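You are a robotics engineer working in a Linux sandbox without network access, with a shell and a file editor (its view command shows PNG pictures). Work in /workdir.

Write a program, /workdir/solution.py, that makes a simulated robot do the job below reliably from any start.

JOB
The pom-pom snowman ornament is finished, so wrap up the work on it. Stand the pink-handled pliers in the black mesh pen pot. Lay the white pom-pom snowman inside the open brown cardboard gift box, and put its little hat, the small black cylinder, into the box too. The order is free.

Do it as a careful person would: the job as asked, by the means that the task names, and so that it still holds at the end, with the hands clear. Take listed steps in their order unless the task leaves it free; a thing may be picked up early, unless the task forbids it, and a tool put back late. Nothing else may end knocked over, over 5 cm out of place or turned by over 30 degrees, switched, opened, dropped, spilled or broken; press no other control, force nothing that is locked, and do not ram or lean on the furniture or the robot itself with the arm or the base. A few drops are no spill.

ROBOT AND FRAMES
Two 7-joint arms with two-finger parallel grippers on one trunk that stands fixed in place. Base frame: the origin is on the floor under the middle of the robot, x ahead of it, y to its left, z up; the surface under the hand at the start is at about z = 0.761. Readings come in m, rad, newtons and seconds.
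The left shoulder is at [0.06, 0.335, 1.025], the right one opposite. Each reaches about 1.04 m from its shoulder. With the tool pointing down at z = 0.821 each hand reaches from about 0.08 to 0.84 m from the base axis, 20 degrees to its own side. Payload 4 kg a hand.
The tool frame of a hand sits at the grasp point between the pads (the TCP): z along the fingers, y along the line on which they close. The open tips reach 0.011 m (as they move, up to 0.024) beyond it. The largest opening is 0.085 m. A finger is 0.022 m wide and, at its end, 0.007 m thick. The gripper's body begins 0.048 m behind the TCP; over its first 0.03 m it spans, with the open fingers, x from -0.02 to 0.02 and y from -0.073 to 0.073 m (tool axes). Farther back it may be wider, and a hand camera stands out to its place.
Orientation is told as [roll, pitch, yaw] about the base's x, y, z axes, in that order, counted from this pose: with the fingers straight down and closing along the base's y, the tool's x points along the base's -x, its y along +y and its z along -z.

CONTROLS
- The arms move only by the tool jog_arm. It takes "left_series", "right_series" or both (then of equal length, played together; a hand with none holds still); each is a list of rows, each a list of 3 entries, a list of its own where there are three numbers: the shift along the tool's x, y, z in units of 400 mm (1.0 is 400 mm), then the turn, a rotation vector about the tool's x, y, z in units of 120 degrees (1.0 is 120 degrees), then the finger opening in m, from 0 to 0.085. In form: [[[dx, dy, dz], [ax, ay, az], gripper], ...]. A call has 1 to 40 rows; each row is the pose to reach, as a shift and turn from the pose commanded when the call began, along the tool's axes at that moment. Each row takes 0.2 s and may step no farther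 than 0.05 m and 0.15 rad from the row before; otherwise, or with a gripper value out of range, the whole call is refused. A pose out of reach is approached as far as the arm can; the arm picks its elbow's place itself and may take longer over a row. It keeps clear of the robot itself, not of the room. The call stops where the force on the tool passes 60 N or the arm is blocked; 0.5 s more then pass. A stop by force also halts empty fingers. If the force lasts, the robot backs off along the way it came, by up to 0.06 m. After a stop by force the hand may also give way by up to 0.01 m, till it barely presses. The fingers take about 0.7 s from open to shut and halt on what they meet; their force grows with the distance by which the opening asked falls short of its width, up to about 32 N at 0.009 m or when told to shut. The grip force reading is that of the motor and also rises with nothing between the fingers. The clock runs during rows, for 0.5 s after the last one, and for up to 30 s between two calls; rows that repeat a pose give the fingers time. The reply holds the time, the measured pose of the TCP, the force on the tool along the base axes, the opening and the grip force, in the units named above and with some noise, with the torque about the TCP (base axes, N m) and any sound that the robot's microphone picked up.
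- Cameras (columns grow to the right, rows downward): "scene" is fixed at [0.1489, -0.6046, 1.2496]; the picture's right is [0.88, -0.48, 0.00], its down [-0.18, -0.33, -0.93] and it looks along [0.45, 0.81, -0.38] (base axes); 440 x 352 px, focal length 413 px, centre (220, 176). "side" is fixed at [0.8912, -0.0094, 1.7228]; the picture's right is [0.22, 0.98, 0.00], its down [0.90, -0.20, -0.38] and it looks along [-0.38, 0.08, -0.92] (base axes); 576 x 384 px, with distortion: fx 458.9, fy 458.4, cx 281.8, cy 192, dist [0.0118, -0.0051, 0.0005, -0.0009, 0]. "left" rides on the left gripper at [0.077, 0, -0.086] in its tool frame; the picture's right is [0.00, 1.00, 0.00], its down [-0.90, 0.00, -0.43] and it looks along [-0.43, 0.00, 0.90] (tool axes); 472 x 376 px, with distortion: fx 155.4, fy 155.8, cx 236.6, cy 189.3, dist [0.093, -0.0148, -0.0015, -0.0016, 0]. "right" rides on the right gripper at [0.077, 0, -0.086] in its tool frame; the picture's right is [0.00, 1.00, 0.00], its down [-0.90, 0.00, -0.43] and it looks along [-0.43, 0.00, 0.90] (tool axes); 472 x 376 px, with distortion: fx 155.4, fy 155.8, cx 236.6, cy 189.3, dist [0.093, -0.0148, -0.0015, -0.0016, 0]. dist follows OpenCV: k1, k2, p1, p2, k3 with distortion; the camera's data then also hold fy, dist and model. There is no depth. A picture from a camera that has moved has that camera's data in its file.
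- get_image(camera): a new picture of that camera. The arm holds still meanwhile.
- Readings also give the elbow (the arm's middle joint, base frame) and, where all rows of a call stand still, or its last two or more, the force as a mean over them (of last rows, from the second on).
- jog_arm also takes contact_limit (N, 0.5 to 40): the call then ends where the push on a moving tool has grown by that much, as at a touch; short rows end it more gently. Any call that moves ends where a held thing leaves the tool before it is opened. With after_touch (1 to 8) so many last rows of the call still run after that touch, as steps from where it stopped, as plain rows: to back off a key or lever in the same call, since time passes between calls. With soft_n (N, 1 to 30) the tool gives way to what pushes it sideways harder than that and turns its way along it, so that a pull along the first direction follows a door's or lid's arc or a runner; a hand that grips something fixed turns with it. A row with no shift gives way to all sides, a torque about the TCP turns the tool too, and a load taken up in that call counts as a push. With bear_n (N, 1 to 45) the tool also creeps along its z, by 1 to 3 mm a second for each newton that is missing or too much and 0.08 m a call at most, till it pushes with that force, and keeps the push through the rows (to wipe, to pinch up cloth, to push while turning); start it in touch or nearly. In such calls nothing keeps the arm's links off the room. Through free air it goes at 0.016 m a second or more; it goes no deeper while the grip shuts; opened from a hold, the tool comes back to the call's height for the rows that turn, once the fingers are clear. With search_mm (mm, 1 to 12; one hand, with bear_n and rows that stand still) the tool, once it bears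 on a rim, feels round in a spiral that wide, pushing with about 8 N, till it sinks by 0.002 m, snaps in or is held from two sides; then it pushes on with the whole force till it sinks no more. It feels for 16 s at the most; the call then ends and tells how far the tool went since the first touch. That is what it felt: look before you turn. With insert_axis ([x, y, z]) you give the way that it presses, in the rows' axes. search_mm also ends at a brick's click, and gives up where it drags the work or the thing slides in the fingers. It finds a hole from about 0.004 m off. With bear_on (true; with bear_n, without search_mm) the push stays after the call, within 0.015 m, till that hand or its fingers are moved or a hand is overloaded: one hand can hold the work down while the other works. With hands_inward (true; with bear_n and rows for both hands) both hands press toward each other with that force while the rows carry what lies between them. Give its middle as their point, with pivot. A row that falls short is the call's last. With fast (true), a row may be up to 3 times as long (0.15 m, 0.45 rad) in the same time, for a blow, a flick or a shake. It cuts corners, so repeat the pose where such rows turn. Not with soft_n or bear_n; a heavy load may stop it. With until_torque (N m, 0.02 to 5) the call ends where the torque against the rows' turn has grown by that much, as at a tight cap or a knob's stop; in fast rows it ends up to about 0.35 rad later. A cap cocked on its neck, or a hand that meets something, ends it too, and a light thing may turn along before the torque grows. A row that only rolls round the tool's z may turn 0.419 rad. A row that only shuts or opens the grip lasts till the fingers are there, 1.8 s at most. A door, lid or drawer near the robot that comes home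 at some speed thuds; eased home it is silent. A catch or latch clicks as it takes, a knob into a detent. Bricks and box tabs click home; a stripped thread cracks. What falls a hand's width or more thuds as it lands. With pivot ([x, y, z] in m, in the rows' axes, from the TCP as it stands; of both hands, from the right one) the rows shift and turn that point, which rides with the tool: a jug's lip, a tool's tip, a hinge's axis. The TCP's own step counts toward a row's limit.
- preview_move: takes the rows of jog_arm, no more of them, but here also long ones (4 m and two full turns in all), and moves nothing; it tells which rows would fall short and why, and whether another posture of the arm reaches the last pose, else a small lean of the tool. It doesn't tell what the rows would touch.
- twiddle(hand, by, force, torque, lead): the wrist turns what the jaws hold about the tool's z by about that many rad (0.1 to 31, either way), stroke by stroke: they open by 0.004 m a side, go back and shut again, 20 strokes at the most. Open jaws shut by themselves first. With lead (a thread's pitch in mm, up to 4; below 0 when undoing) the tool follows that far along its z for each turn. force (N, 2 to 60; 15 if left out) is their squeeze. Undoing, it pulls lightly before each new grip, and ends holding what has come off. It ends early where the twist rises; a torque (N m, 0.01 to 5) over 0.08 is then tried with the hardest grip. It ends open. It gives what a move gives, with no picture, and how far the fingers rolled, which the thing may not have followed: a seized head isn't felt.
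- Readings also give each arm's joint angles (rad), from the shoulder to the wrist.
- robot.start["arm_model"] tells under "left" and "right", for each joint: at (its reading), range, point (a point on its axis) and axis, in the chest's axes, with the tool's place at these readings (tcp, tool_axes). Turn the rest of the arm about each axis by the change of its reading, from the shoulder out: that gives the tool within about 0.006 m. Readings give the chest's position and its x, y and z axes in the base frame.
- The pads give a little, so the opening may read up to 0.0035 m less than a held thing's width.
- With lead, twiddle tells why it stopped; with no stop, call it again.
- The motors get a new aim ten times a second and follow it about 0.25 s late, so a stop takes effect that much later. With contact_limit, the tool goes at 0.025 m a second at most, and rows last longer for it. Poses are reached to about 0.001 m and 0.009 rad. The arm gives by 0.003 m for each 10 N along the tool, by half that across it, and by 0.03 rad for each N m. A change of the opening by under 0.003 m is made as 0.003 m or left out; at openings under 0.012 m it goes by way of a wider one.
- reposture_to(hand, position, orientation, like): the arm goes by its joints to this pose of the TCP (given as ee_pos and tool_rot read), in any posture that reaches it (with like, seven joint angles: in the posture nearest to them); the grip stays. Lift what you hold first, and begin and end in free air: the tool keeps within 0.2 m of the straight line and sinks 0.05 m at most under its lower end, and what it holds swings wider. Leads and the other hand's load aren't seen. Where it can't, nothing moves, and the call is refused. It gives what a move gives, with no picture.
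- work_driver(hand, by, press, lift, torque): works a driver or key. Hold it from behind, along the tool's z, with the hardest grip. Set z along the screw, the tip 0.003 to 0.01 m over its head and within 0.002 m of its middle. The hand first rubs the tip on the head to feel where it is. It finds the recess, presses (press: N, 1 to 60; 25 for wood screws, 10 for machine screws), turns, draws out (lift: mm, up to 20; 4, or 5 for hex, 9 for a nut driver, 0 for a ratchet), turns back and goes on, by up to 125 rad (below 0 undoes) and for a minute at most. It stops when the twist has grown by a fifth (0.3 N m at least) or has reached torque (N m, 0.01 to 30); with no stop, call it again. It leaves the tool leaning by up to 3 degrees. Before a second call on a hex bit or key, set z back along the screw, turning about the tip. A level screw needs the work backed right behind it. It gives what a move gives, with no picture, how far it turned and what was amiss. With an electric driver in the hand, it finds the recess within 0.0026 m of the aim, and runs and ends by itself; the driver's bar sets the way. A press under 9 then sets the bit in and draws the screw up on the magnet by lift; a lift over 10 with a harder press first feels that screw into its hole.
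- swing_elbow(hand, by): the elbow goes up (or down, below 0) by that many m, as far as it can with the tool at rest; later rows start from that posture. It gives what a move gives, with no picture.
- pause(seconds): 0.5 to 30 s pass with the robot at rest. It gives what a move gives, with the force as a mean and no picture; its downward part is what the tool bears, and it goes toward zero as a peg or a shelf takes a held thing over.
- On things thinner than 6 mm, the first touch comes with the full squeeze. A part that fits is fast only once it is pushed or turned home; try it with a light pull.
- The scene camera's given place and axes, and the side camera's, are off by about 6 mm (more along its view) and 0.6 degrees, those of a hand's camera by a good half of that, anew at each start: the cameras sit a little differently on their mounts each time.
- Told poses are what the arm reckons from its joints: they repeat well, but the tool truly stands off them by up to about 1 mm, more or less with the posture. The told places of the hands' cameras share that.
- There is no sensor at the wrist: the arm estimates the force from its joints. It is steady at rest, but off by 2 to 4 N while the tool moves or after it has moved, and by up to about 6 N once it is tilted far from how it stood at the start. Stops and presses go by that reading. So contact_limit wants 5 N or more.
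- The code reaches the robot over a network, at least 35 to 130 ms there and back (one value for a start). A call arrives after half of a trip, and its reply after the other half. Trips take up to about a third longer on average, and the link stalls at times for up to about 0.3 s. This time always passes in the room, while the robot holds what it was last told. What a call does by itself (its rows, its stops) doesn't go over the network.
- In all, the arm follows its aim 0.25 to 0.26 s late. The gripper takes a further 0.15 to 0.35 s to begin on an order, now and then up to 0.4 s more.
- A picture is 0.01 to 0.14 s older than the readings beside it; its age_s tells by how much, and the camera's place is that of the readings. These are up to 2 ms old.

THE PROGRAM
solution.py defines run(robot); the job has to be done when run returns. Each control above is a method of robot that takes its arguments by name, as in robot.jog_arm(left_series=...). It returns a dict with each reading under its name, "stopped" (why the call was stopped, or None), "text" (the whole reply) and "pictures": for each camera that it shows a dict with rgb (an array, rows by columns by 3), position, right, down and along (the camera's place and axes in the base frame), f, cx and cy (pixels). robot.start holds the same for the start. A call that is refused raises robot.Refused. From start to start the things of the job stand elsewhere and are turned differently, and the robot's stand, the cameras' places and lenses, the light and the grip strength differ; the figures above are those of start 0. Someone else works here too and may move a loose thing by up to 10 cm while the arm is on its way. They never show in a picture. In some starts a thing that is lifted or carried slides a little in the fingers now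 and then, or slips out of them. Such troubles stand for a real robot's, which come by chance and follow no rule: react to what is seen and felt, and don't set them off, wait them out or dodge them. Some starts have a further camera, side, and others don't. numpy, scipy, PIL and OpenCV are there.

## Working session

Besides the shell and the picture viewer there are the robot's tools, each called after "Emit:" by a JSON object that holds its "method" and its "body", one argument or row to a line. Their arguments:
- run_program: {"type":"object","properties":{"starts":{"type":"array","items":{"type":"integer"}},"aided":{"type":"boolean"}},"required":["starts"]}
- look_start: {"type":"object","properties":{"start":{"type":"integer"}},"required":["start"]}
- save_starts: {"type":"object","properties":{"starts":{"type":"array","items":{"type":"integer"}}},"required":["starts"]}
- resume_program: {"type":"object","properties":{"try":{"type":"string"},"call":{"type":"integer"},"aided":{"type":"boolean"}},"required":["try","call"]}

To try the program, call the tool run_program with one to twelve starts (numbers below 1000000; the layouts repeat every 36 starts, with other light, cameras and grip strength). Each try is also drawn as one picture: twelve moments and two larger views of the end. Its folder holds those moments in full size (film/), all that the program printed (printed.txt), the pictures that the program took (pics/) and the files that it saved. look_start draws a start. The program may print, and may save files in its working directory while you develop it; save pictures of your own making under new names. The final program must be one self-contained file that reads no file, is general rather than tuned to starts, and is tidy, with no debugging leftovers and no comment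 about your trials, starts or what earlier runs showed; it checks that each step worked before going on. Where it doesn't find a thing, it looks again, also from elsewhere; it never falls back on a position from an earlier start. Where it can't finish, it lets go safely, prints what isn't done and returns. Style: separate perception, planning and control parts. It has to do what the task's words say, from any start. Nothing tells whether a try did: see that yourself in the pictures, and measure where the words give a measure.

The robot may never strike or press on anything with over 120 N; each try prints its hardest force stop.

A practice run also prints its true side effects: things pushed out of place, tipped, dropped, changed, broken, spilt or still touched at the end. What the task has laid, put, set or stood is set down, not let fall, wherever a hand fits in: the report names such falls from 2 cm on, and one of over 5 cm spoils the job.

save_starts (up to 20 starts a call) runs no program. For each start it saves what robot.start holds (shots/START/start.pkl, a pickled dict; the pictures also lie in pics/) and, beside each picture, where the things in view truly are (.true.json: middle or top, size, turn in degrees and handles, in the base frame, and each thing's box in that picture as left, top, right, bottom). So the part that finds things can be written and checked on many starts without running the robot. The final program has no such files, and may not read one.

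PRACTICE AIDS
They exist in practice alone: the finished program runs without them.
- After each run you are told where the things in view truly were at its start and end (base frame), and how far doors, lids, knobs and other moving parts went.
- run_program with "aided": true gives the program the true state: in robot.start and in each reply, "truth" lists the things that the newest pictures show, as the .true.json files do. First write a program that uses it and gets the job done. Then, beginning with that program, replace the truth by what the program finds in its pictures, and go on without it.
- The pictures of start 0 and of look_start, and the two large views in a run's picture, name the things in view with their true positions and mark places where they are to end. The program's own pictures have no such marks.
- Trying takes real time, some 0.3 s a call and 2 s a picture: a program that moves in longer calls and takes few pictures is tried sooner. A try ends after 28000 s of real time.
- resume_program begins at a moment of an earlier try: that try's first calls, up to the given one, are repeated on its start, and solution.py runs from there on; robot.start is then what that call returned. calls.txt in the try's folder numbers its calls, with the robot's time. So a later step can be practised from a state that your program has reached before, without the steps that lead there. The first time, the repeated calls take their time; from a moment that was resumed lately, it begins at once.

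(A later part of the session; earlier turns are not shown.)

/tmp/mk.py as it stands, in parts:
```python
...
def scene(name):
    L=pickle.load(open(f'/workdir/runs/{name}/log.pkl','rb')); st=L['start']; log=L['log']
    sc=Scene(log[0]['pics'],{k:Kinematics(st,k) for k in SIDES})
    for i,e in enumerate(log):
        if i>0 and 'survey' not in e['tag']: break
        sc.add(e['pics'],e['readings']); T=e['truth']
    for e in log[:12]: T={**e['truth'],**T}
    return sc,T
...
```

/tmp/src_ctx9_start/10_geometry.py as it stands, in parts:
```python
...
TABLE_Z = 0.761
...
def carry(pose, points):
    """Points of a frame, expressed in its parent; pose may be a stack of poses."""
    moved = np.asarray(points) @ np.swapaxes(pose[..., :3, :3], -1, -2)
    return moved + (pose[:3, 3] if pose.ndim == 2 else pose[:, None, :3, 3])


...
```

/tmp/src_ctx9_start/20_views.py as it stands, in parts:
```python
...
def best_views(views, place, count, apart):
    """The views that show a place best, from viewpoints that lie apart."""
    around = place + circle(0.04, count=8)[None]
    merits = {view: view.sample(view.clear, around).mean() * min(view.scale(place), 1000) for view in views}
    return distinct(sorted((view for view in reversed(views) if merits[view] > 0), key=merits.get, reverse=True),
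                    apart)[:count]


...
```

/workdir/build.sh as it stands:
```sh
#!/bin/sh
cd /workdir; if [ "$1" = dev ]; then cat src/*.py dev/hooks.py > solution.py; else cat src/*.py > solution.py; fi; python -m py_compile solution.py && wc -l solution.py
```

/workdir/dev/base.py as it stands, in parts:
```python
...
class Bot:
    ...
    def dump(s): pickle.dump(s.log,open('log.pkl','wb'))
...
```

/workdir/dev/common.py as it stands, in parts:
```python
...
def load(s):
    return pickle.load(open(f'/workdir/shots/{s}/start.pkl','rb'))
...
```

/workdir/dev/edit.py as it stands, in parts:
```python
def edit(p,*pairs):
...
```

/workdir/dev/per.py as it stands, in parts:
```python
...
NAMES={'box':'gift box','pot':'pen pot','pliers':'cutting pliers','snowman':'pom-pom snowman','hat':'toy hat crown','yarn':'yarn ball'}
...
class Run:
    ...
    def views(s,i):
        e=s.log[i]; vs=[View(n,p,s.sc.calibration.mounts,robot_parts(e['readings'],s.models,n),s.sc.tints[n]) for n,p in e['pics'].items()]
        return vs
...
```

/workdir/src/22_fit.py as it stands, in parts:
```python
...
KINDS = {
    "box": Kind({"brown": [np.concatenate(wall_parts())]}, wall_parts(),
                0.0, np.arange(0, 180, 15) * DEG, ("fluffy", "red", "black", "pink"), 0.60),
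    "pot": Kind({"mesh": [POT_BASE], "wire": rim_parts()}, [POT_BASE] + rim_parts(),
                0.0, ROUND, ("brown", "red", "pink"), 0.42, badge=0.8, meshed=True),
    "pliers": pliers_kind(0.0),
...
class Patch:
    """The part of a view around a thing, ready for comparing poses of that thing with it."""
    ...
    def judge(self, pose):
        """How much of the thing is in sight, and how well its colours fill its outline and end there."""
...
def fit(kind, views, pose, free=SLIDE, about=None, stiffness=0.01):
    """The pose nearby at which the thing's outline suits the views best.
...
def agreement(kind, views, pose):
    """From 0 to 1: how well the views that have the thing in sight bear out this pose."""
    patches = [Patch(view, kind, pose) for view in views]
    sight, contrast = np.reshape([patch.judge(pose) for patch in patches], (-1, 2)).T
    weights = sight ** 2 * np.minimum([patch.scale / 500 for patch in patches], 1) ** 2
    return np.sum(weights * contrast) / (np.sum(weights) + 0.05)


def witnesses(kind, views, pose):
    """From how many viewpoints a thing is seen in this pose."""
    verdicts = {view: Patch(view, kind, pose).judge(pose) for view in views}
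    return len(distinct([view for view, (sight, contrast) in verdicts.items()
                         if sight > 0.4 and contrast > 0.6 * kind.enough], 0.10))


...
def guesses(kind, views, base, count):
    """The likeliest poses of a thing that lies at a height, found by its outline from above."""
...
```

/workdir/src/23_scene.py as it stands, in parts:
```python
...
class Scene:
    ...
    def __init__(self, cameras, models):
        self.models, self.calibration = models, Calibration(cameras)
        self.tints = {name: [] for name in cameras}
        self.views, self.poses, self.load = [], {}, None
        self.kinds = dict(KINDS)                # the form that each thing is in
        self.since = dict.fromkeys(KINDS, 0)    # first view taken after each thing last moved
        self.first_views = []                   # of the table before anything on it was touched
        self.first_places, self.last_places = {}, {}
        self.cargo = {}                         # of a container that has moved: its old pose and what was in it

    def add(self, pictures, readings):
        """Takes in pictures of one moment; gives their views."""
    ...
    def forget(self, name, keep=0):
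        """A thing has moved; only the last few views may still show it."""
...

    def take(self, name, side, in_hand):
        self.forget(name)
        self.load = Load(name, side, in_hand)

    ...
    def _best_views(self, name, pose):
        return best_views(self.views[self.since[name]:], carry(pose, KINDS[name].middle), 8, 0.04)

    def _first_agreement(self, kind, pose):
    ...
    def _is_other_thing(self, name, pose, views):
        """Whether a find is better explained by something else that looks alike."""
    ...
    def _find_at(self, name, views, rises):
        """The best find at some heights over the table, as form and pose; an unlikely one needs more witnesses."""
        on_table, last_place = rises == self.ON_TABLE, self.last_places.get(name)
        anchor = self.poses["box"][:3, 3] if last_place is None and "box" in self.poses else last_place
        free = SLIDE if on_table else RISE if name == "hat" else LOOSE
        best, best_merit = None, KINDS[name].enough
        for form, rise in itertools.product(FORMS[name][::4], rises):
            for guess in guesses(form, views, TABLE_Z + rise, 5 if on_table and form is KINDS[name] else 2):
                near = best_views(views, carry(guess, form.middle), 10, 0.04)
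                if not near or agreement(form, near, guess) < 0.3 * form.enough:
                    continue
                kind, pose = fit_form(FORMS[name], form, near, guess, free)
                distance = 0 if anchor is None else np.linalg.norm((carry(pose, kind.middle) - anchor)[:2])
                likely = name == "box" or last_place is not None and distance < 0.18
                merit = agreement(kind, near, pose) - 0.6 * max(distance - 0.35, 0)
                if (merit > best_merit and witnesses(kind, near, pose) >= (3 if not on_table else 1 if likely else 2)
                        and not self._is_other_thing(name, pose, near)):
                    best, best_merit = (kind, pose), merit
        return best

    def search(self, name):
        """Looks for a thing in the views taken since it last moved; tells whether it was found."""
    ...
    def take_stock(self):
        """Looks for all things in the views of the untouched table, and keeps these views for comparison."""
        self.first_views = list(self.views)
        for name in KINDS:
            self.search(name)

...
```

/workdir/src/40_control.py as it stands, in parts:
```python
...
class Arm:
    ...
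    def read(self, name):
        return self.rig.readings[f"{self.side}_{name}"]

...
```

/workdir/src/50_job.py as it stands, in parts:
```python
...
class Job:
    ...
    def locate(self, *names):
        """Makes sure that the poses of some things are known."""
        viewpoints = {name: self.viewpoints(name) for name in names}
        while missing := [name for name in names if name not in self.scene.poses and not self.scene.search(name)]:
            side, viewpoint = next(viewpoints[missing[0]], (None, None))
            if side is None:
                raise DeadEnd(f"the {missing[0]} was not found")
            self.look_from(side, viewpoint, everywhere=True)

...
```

View /workdir/view/a.png

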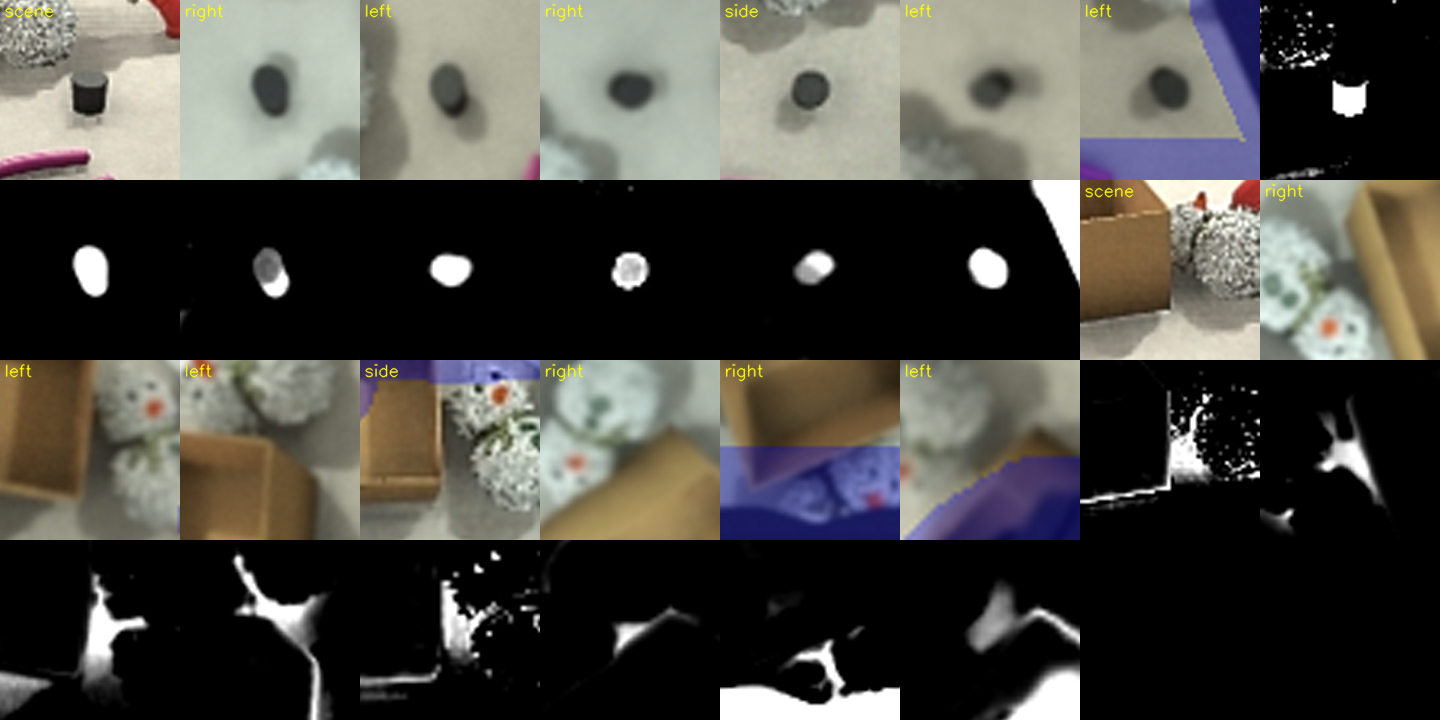

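```bash
cd /workdir && grep -n '"black"\|black =\|def _cues\|light\b' src/20_views.py | cut -c1-190; cat > /tmp/m.py <<'E'
exec(open('/workdir/dev/per.py').read())
out=[]; k=KINDS['hat']; ds=sorted(glob.glob('/workdir/runs/0[234]*'))[int(sys.argv[1])::2]
for d in ds:
    n=d.split('/')[-1]
    try: L=pickle.load(open(d+'/log.pkl','rb'))['log']
    except Exception: continue
    m=sum(1 for e in L[:8] if e['tag'].startswith('survey'))
    if m<2: continue
    R=Run(n,m+1); sc=R.sc; sc.first_views=list(sc.views); e=L[m+1]
    if 'toy hat crown' not in L[m]['truth']: continue
    sc.poses={a:b for a,b in e['poses'].items() if a!='hat'}; t=np.array(L[m]['truth']['toy hat crown']['centre'])
    for g in guesses(k,sc.views[-16:],TABLE_Z,5):
        near=best_views(sc.views,g[:3,3],10,0.04)
        if not near or agreement(k,near,g)<0.15: continue
        P=fit(k,near,g); a=agreement(k,near,P)
        if a<0.35: continue
        rows=[]
        for v in near:
            pa=Patch(v,k,P); s,c=pa.judge(P); rows.append((s,c,pa.scale))
        dist=np.linalg.norm((P[:3,3]-sc.poses['box'][:3,3])[:2])
        out.append(dict(run=n,m=m,P=P,true=np.linalg.norm((P[:3,3]-t)[:2])<0.012,a=a-0.6*max(dist-0.35,0),rows=rows,other=bool(sc._is_other_thing('hat',P,near)),wit=witnesses(k,near,P)))
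pickle.dump(out,open(f'/tmp/m{sys.argv[1]}.pkl','wb'))
E
(timeout 560 python /tmp/m.py 0 & timeout 560 python /tmp/m.py 1; wait); python - <<'E'
import pickle,numpy as np
o=sum([pickle.load(open(f'/tmp/m{i}.pkl','rb')) for i in (0,1)],[])
T=[x for x in o if x['true']]; F=[x for x in o if not x['true'] and not x['other'] and x['wit']>=2]
def sight(x):
    r=np.array(x['rows']); w=np.minimum(r[:,2]/500,1)**2; return (w*r[:,0]**2).sum()/(w*r[:,0]).sum()
print(len({x['run'] for x in o}),len(T),'true pct',np.percentile([x['a'] for x in T],[0,2,10,50,90]).round(2),'rejected',[x['run'] for x in T if x['other']])
print('true sight',np.percentile([sight(x) for x in T],[0,2,10,50]).round(2))
for x in sorted(F,key=lambda x:-x['a'])[:14]:
    t=[y for y in T if y['run']==x['run']]; print(x['run'],np.rint(x['P'][:2,3]*1e3),'%.2f s%.2f'%(x['a'],sight(x)),'true',['%.2f s%.2f'%(y['a'],sight(y)) for y in t])
E
```

```text
59:        self.light = np.float16(cues.pop("light"))
160:    light = logs.mean(axis=2)
166:    white, cool = grey * ramp(blur(light, 2.0), -1.1, -0.8), ramp(tint, -0.015, -0.045)
167:    dark = ramp(light, -0.25, -0.65) * grey
168:    lines = ramp(blur(cv2.morphologyEx(light, cv2.MORPH_BLACKHAT, disc(7)), 0.8), 0.12, 0.45) * grey
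169:    fine = blur(light, 0.6)
173:        light=light,
178:        orange=ramp(warm, 0.30, 0.55) * ramp(hue, 0.25, 0.45) * ramp(light, -0.9, -0.7),
179:        black=ramp(light, -0.55, -1.00) * grey,
189:    cues["clutter"] = np.maximum(coloured, cues["black"]) * np.where(warm > 0.1, ramp(hue, -0.3, -0.1), 1)
190:    cues["pale"] = 1 - np.maximum(cues["brown"], cues["black"])
191:    cues["bare"] = (1 - coloured) * ramp(light, -0.8, -0.5)
120 119 true pct [0.64 0.65 0.69 0.77 0.84] rejected []
true sight [0.76 0.9  0.95 1.  ]
029_start190 [1109.  328.] 0.74 s0.73 true ['0.77 s0.99']
043_start292 [ 562. -121.] 0.66 s0.68 true ['0.65 s1.00']
020_start131 [442. 695.] 0.62 s0.90 true ['0.84 s0.97']
021_start131 [442. 695.] 0.62 s0.90 true ['0.83 s0.97']
030_start209 [441. 696.] 0.60 s0.92 true ['0.87 s1.00']
039_start277 [947. 183.] 0.59 s0.80 true ['0.76 s0.98']
032_start215 [442. 844.] 0.59 s0.94 true ['0.85 s1.00']
039_start277 [947. 183.] 0.59 s0.80 true ['0.76 s0.98']
021_start174 [591. 347.] 0.58 s0.93 true ['0.79 s0.94']
020_start127 [912. 282.] 0.57 s0.88 true ['0.69 s1.00']
030_start205 [950. 178.] 0.57 s0.85 true ['0.72 s1.00']
022_start131 [443. 696.] 0.56 s0.94 true []
023_start181 [642. 297.] 0.53 s0.90 true ['0.74 s1.00']
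032_start215 [420. 797.] 0.53 s1.00 true ['0.85 s1.00']
```

```bash
cd /workdir && cat > /tmp/reg.py <<'E'
exec(open('/workdir/dev/per.py').read())
out={}; ds=sorted(glob.glob('/workdir/runs/0[34]*')+glob.glob('/workdir/runs/029*'))[int(sys.argv[1])::2]
for d in ds:
    n=d.split('/')[-1]
    try: L=pickle.load(open(d+'/log.pkl','rb'))['log']
    except Exception: continue
    m=sum(1 for e in L[:8] if e['tag'].startswith('survey'))
    if m<2: continue
    R=Run(n,m+1); sc=R.sc; sc.search('box'); sc.take_stock(); old=L[m+1]['poses']; s=''
    for name in KINDS:
        a,b=sc.poses.get(name),old.get(name)
        if (a is None)!=(b is None) or a is not None and np.linalg.norm(carry(a,KINDS[name].middle)-carry(b,KINDS[name].middle))>0.005:
            s+=f" {name} new {None if a is None else np.rint(carry(a,KINDS[name].middle)*1e3)} old {None if b is None else np.rint(carry(b,KINDS[name].middle)*1e3)} true {L[m]['truth'].get(NAMES[name],{}).get('centre')}"
    out[n]=s
    if s: print(n,s,flush=True)
print(len(out),'done')
E
cat > /tmp/e.py <<'E'
import sys; sys.path.insert(0,'/workdir/dev')
from edit import edit
edit('src/22_fit.py',
 ("def witnesses(kind, views, pose):",'''def openness(kind, views, pose):
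    """From 0 to 1: how much of a thing in this pose is in sight, in the views that show some of it."""
    sights = np.array([Patch(view, kind, pose).judge(pose)[0] for view in views])
    return np.sum(sights ** 2) / (np.sum(sights) + 0.01)


def witnesses(kind, views, pose):'''))
edit('src/23_scene.py',
 ("best, best_merit = None, KINDS[name].enough","best, best_rank = None, 0"),
 (("                if (merit > best_merit and witnesses","        return best\n"),
"""                rank = merit * np.sqrt(openness(kind, near, pose))      # the shade in a gap looks black, too
                if (merit > kind.enough and rank > best_rank
                        and witnesses(kind, near, pose) >= (3 if not on_table else 1 if likely else 2)
                        and not self._is_other_thing(name, pose, near)):
                    best, best_rank = (kind, pose), rank
"""),
 ("        self.first_places, self.last_places = {}, {}\n","        self.first_places, self.last_places = {}, {}\n        self.handled = set()                    # the things that have been in a hand\n"),
 ("""    def take(self, name, side, in_hand):
        self.forget(name)
""",'''    def doubt(self, name):
        """A thing is not found again; unless it has been in a hand, what was taken for it may have been a shadow."""
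        if name not in self.handled:
            self.first_places.pop(name, None)
            self.last_places.pop(name, None)

    def take(self, name, side, in_hand):
        self.forget(name)
        self.handled.add(name)
'''))
edit('src/50_job.py',
 ("""            if side is None:
""","""            if side is None:
                self.scene.doubt(missing[0])
"""))
E
python /tmp/e.py && ./build.sh dev && awk 'length>120{print FILENAME": "FNR": "length}' src/*.py; (timeout 570 python /tmp/reg.py 0 & timeout 570 python /tmp/reg.py 1; wait)
```

```text
2044 solution.py
030_start206  hat new [647. -76. 772.] old None true [0.642, -0.078, 0.775]
043_start292  hat new [459. -89. 772.] old [ 562. -121.  772.] true [0.458, -0.09, 0.772]
41 done
42 done
```

```bash
cd /workdir && ./build.sh dev && wc -l solution.py src/*.py && awk 'length>120' src/*.py | head
```

```text
2044 solution.py
  2044 solution.py
    19 src/00_head.py
   251 src/10_geometry.py
   192 src/20_views.py
    91 src/21_calibration.py
   291 src/22_fit.py
   311 src/23_scene.py
   370 src/30_planning.py
   137 src/40_control.py
   327 src/50_job.py
  4033 total
```

```bash
cd /workdir && cat src/50_job.py
```

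```text
# ======================================================================================
# The job
# ======================================================================================

SETBACKS = (Setback, ValueError, LookupError, cv2.error)    # an odd picture can upset the numerics, too


class Job:
    """Stows the things one after the other, checks each step, and begins it anew after a setback."""

    ROUNDS, ATTEMPTS = 2, 8
    MIDDLE = np.array([0.65, 0.10, TABLE_Z])    # of the part of the table that the arms reach

    def __init__(self, robot):
        self.rig = Rig(robot)
        self.scene = Scene(robot.start["pictures"], {side: arm.model for side, arm in self.rig.arms.items()})
        self.scene.add(robot.start["pictures"], robot.start)
        self.arm = self.rig.arms["left"]    # the arm at work
        self.parked = set()
        self.grasp = None                   # how the load was taken
        self.origin = None                  # the tool pose at which it was taken
        self.width = None                   # what the fingers read when they took it

    # ---- moving about ----

    @property
    def centre(self):
        return self.scene.poses["box"][:3, 3] if "box" in self.scene.poses else self.MIDDLE

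    @property
    def headroom(self):
        """The height that a travelling hand keeps above; pliers that stand in the pot tower over the rest."""
        scene = self.scene
        in_hand = scene.load and scene.load.name == "pliers"
        lying = "pliers" in scene.poses and not scene.is_stowed("pliers")
        return SAFE_Z if in_hand or lying else SAFE_Z + 0.045

    def outline(self, arm):
        """Points of a hand and its load in the tool frame."""
        points, load = hand_points(arm.opening, 0.012), self.scene.load
        if load and load.side == arm.side:
            points = np.r_[points, carry(load.in_hand, KINDS[load.name].points)]
        return points

    def over(self, tool, height=None):
        return over(self.arm.model, tool, self.outline(self.arm), height or self.headroom)

    def rise(self):
        """Lifts the hand at work straight up, clear of everything."""
        goal = self.over(self.arm.pose)
        if goal[2, 3] > self.arm.pose[2, 3] + 0.004:
            self.arm.move(goal, step=0.02)

    def travel(self, goal):
        self.rise()
        self.arm.travel(goal, self.outline(self.arm))

    def park(self, side):
        if side not in self.parked:
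            self.arm = self.rig.arms[side]
            self.travel(park_pose(self.arm.model, self.centre))
            self.parked.add(side)

    def use(self, side):
        """Puts one arm to work and parks the other."""
        self.park(next(other for other in SIDES if other != side))
        self.arm = self.rig.arms[side]
        self.parked.discard(side)

    # ---- looking ----

    def look(self, everywhere=False):
        """Looks with the hand at work, and with the fixed cameras too; gives the things that have moved."""
        cameras = [self.arm.side] + (self.rig.fixed_cameras if everywhere else [])
        views = self.scene.add({camera: self.rig.picture(camera) for camera in cameras}, self.rig.readings)
        return self.scene.review(views)

    def has_sound_hold(self):
        grip = self.grasp.grip
        return self.arm.holds(grip.widths) and abs(self.arm.read("grip_width") - self.width) < grip.drift

    def check(self, name=None, everywhere=False):
        """Looks whether a thing is still in its place, and feels whether the load is still in the hand."""
        if name in self.look(everywhere):
            raise Setback(f"the cameras show the {name} out of place")
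        load = self.scene.load
        if load and not self.has_sound_hold():
            raise Setback(f"the fingers no longer hold the {load.name} as they did")

    def sides_near(self, place, distance=0.85):
        distances = {side: np.linalg.norm((place - arm.model.shoulder)[:2]) for side, arm in self.rig.arms.items()}
        return [side for side in SIDES if distances[side] <= max(distance, min(distances.values()))]

    def look_from(self, side, viewpoint, everywhere=False):
        """Takes a look from a viewpoint, or from as near to it as the hand gets."""
        try:
            self.use(side)
            self.travel(self.over(viewpoint))
        except Setback:
            if self.scene.load:
                raise
        self.look(everywhere)

    def survey(self):
        self.scene.search("box")
        for side in self.sides_near(self.centre):
            first, second = survey_poses(self.scene.models[side], self.centre)
            self.look_from(side, first)
            self.look_from(side, second, everywhere=True)
        self.scene.take_stock()

    def viewpoints(self, name):
        """Ever more places from which to look for a thing, with the hand to use."""
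        last_place = self.scene.last_places.get(name, self.centre)
        for place in [last_place] + [self.MIDDLE + [0, y, 0] for y in (0.0, -0.3, 0.3, 0.6)]:
            near = self.sides_near(place, 0.75)
            side = self.arm.side if self.scene.load or self.arm.side in near else near[0]
            model = self.scene.models[side]
            close = list(close_viewpoints(model, place)) if place is last_place else []
            for viewpoint in close + survey_poses(model, place):
                yield side, viewpoint

    def locate(self, *names):
        """Makes sure that the poses of some things are known."""
        viewpoints = {name: self.viewpoints(name) for name in names}
        while missing := [name for name in names if name not in self.scene.poses and not self.scene.search(name)]:
            side, viewpoint = next(viewpoints[missing[0]], (None, None))
            if side is None:
                self.scene.doubt(missing[0])
                raise DeadEnd(f"the {missing[0]} was not found")
            self.look_from(side, viewpoint, everywhere=True)

    # ---- picking up ----

    def fetch(self, name):
        """Takes a thing in a way that suits its container; where there is none, it is moved to a better place."""
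        scene, container = self.scene, CONTAINERS[name]
        for other in set(KINDS) - set(scene.poses):
            scene.search(other)
        set_downs = SET_DOWNS[container](scene, name)
        if grasp := plan_grasp(scene, name, SIDES, set_downs):
            return self.pick(name, grasp, set_downs)
        set_downs = TableSetDowns(scene, name)
        if grasp := plan_grasp(scene, name, SIDES, set_downs):
            self.pick(name, grasp, set_downs)
            self.lay_down(set_downs.best(self.arm.model, self.grasp)[1])
            raise Setback(f"the {name} had to be moved to a better place first")
        raise DeadEnd(f"no way was found to take the {name} to the {container}")

    def pick(self, name, grasp, set_downs):
        scene = self.scene
        self.use(grasp.side)
        arm = self.arm
        arm.opening = grasp.grip.ready
        self.travel(self.over(grasp.tool(scene.poses[name]), SAFE_Z + 0.045))
        self.check(name)
        if not scene.examine(name):
            raise Setback(f"what looked like the {name} from afar is something else")
        grasp = plan_grasp(scene, name, [arm.side], set_downs)
        if grasp is None:
            raise Setback(f"seen from close by, the hand has no room to take the {name}")
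        arm.opening = grasp.grip.ready

        def goal():
            return off_the_table(grasp.tool(scene.poses[name]), grasp.grip)

        self.travel(self.over(goal()))
        self.check(name)
        arm.move(raised(goal(), 0.06), step=0.02)
        self.check(name)
        arm.move(raised(goal(), 0.055))
        if arm.feel(goal()) > 0.005:
            raise Setback(f"the hand stopped short on its way down to the {name}")
        self.check(name)
        arm.grip(grasp.grip.shut)
        if not arm.holds(grasp.grip.widths):
            arm.grip(grasp.grip.ready)
            scene.forget(name)
            raise Setback(f"the fingers did not close on the {name}")
        self.grasp, self.origin, self.width = grasp, arm.pose, arm.read("grip_width")
        scene.take(name, arm.side, grasp.in_hand)
        self.rise()
        self.check()

    # ---- setting down ----

    def choose_set_down(self):
        """The tool pose for letting go, in the container's frame."""
        load = self.scene.load
        container = CONTAINERS[load.name]
        if load.astray:
            raise Setback(f"the hand's camera does not show the {load.name} between the fingers")
        self.locate(container)
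        grasp = Grasp(load.side, self.grasp.grip, load.in_hand)
        tool = SET_DOWNS[container](self.scene, load.name).best(self.arm.model, grasp)[1]
        if tool is None:
            raise DeadEnd(f"no way was found to put the {load.name} into the {container}")
        return np.linalg.inv(self.scene.poses[container]) @ tool

    def place(self):
        scene, arm, name = self.scene, self.arm, self.scene.load.name
        container = CONTAINERS[name]
        spot = self.choose_set_down()
        rim = carry(scene.poses[container], KINDS[container].points)[:, 2].max()

        def goal():
            return scene.poses[container] @ spot

        self.travel(lookout(arm.model, goal(), self.outline(arm), self.headroom + 0.02))
        self.check(container, everywhere=True)
        for _ in range(3):
            spot, in_hand = self.choose_set_down(), scene.load.in_hand
            self.travel(self.over(goal(), max(self.headroom, rim + 0.045)))
            self.check(container, everywhere=container == "pot")
            if scene.load.in_hand is in_hand and not scene.load.astray:
                break
        else:
            raise DeadEnd(f"the {name} kept shifting in the fingers")
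        arm.move(self.over(goal(), rim + 0.012), step=0.008)
        self.check(container)
        arm.move(self.over(goal(), rim + 0.010))
        if arm.feel(self.over(goal(), rim - 0.025)) > 0.005:
            raise Setback(f"the hand stopped short at the rim of the {container}")
        self.check(container, everywhere=container == "pot")
        if arm.feel(goal()) > 0.012:
            raise Setback(f"the hand stopped short on its way down into the {container}")
        self.check(container, everywhere=container == "pot")
        self.let_go(self.grasp.grip.release)
        low = arm.pose
        self.withdraw(container)
        if name == "snowman":
            self.shed_wool(low)

    def withdraw(self, container):
        if container == "pot":
            self.arm.move(drawn_back(self.arm.pose), step=0.015)
        else:
            self.arm.move(raised(self.arm.pose, 0.04), step=0.004)  # slowly, so that the fingers draw no wool up
        self.rise()
        self.check(container, everywhere=True)

    def shed_wool(self, low):
        """A snowman that is not seen in the box may cling to a finger; it comes off when it is lowered again."""
        for dip in (0.0, 0.003, 0.006):
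            if self.scene.search("snowman") and self.scene.is_stowed("snowman"):
                return
            self.arm.feel(raised(low, -dip))
            self.scene.forget("snowman")
            self.withdraw("box")

    def let_go(self, opening):
        self.arm.grip(opening)
        self.scene.part_with(self.arm.pose)

    def lay_down(self, tool):
        """Sets the load down on the table."""
        grip = self.grasp.grip
        self.travel(self.over(tool))
        self.arm.move(raised(tool, 0.05), step=0.02)
        self.arm.feel(tool)
        self.arm.grip(min(grip.release, grip.ready))    # what has crept up the fingers slides down between them
        self.let_go(grip.ready)
        self.rise()

    # ---- the whole ----

    def recover(self, give_back):
        """After a setback: gets the hand clear, and puts back a load that it is not sure of."""
        scene = self.scene
        if scene.load and self.arm.is_empty():
            scene.part_with(self.arm.pose)
        self.rise()
        self.look(everywhere=True)
        if scene.load and (give_back or scene.load.astray or self.grasp.grip.makeshift or not self.has_sound_hold()):
            self.lay_down(self.origin)
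            self.look(everywhere=True)

    def is_stowed(self, name):
        self.locate(CONTAINERS[name], name)
        return self.scene.is_stowed(name)

    def stow(self, name):
        """Gets one thing into its container, unless it is there already."""
        setbacks = []
        while len(setbacks) < self.ATTEMPTS and sum(isinstance(setback, DeadEnd) for setback in setbacks) < 3:
            try:
                if setbacks:
                    again = len(setbacks) > 1 and setbacks[-1].args == setbacks[-2].args
                    self.recover(give_back=again or isinstance(setbacks[-1], DeadEnd))
                if not self.scene.load:
                    if self.is_stowed(name):
                        return
                    self.fetch(name)
                self.place()
                if self.is_stowed(name):
                    return
                raise Setback(f"the {name} did not end up in the {CONTAINERS[name]}")
            except SETBACKS as setback:
                print(f"Setback with the {name}: {setback}.")
                setbacks.append(setback)
        self.clear_hand()

    def clear_hand(self):
        """Leaves the hand empty and clear of everything."""
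        for _ in range(3):
            try:
                return self.recover(give_back=True)
            except SETBACKS as setback:
                print(f"Setback while clearing the hand: {setback}.")

    def run(self):
        try:
            self.survey()
        except SETBACKS as setback:
            print(f"Setback while surveying the table: {setback}.")
        for name in self.ROUNDS * list(CONTAINERS):
            self.stow(name)
        try:
            self.park(self.arm.side)
        except SETBACKS as setback:
            print(f"Setback while withdrawing the hand: {setback}.")
        for name, container in CONTAINERS.items():
            print(f"{'Done' if self.scene.is_stowed(name) else 'Not done'}: the {name} into the {container}.")


def run(robot):
    Job(robot).run()
```

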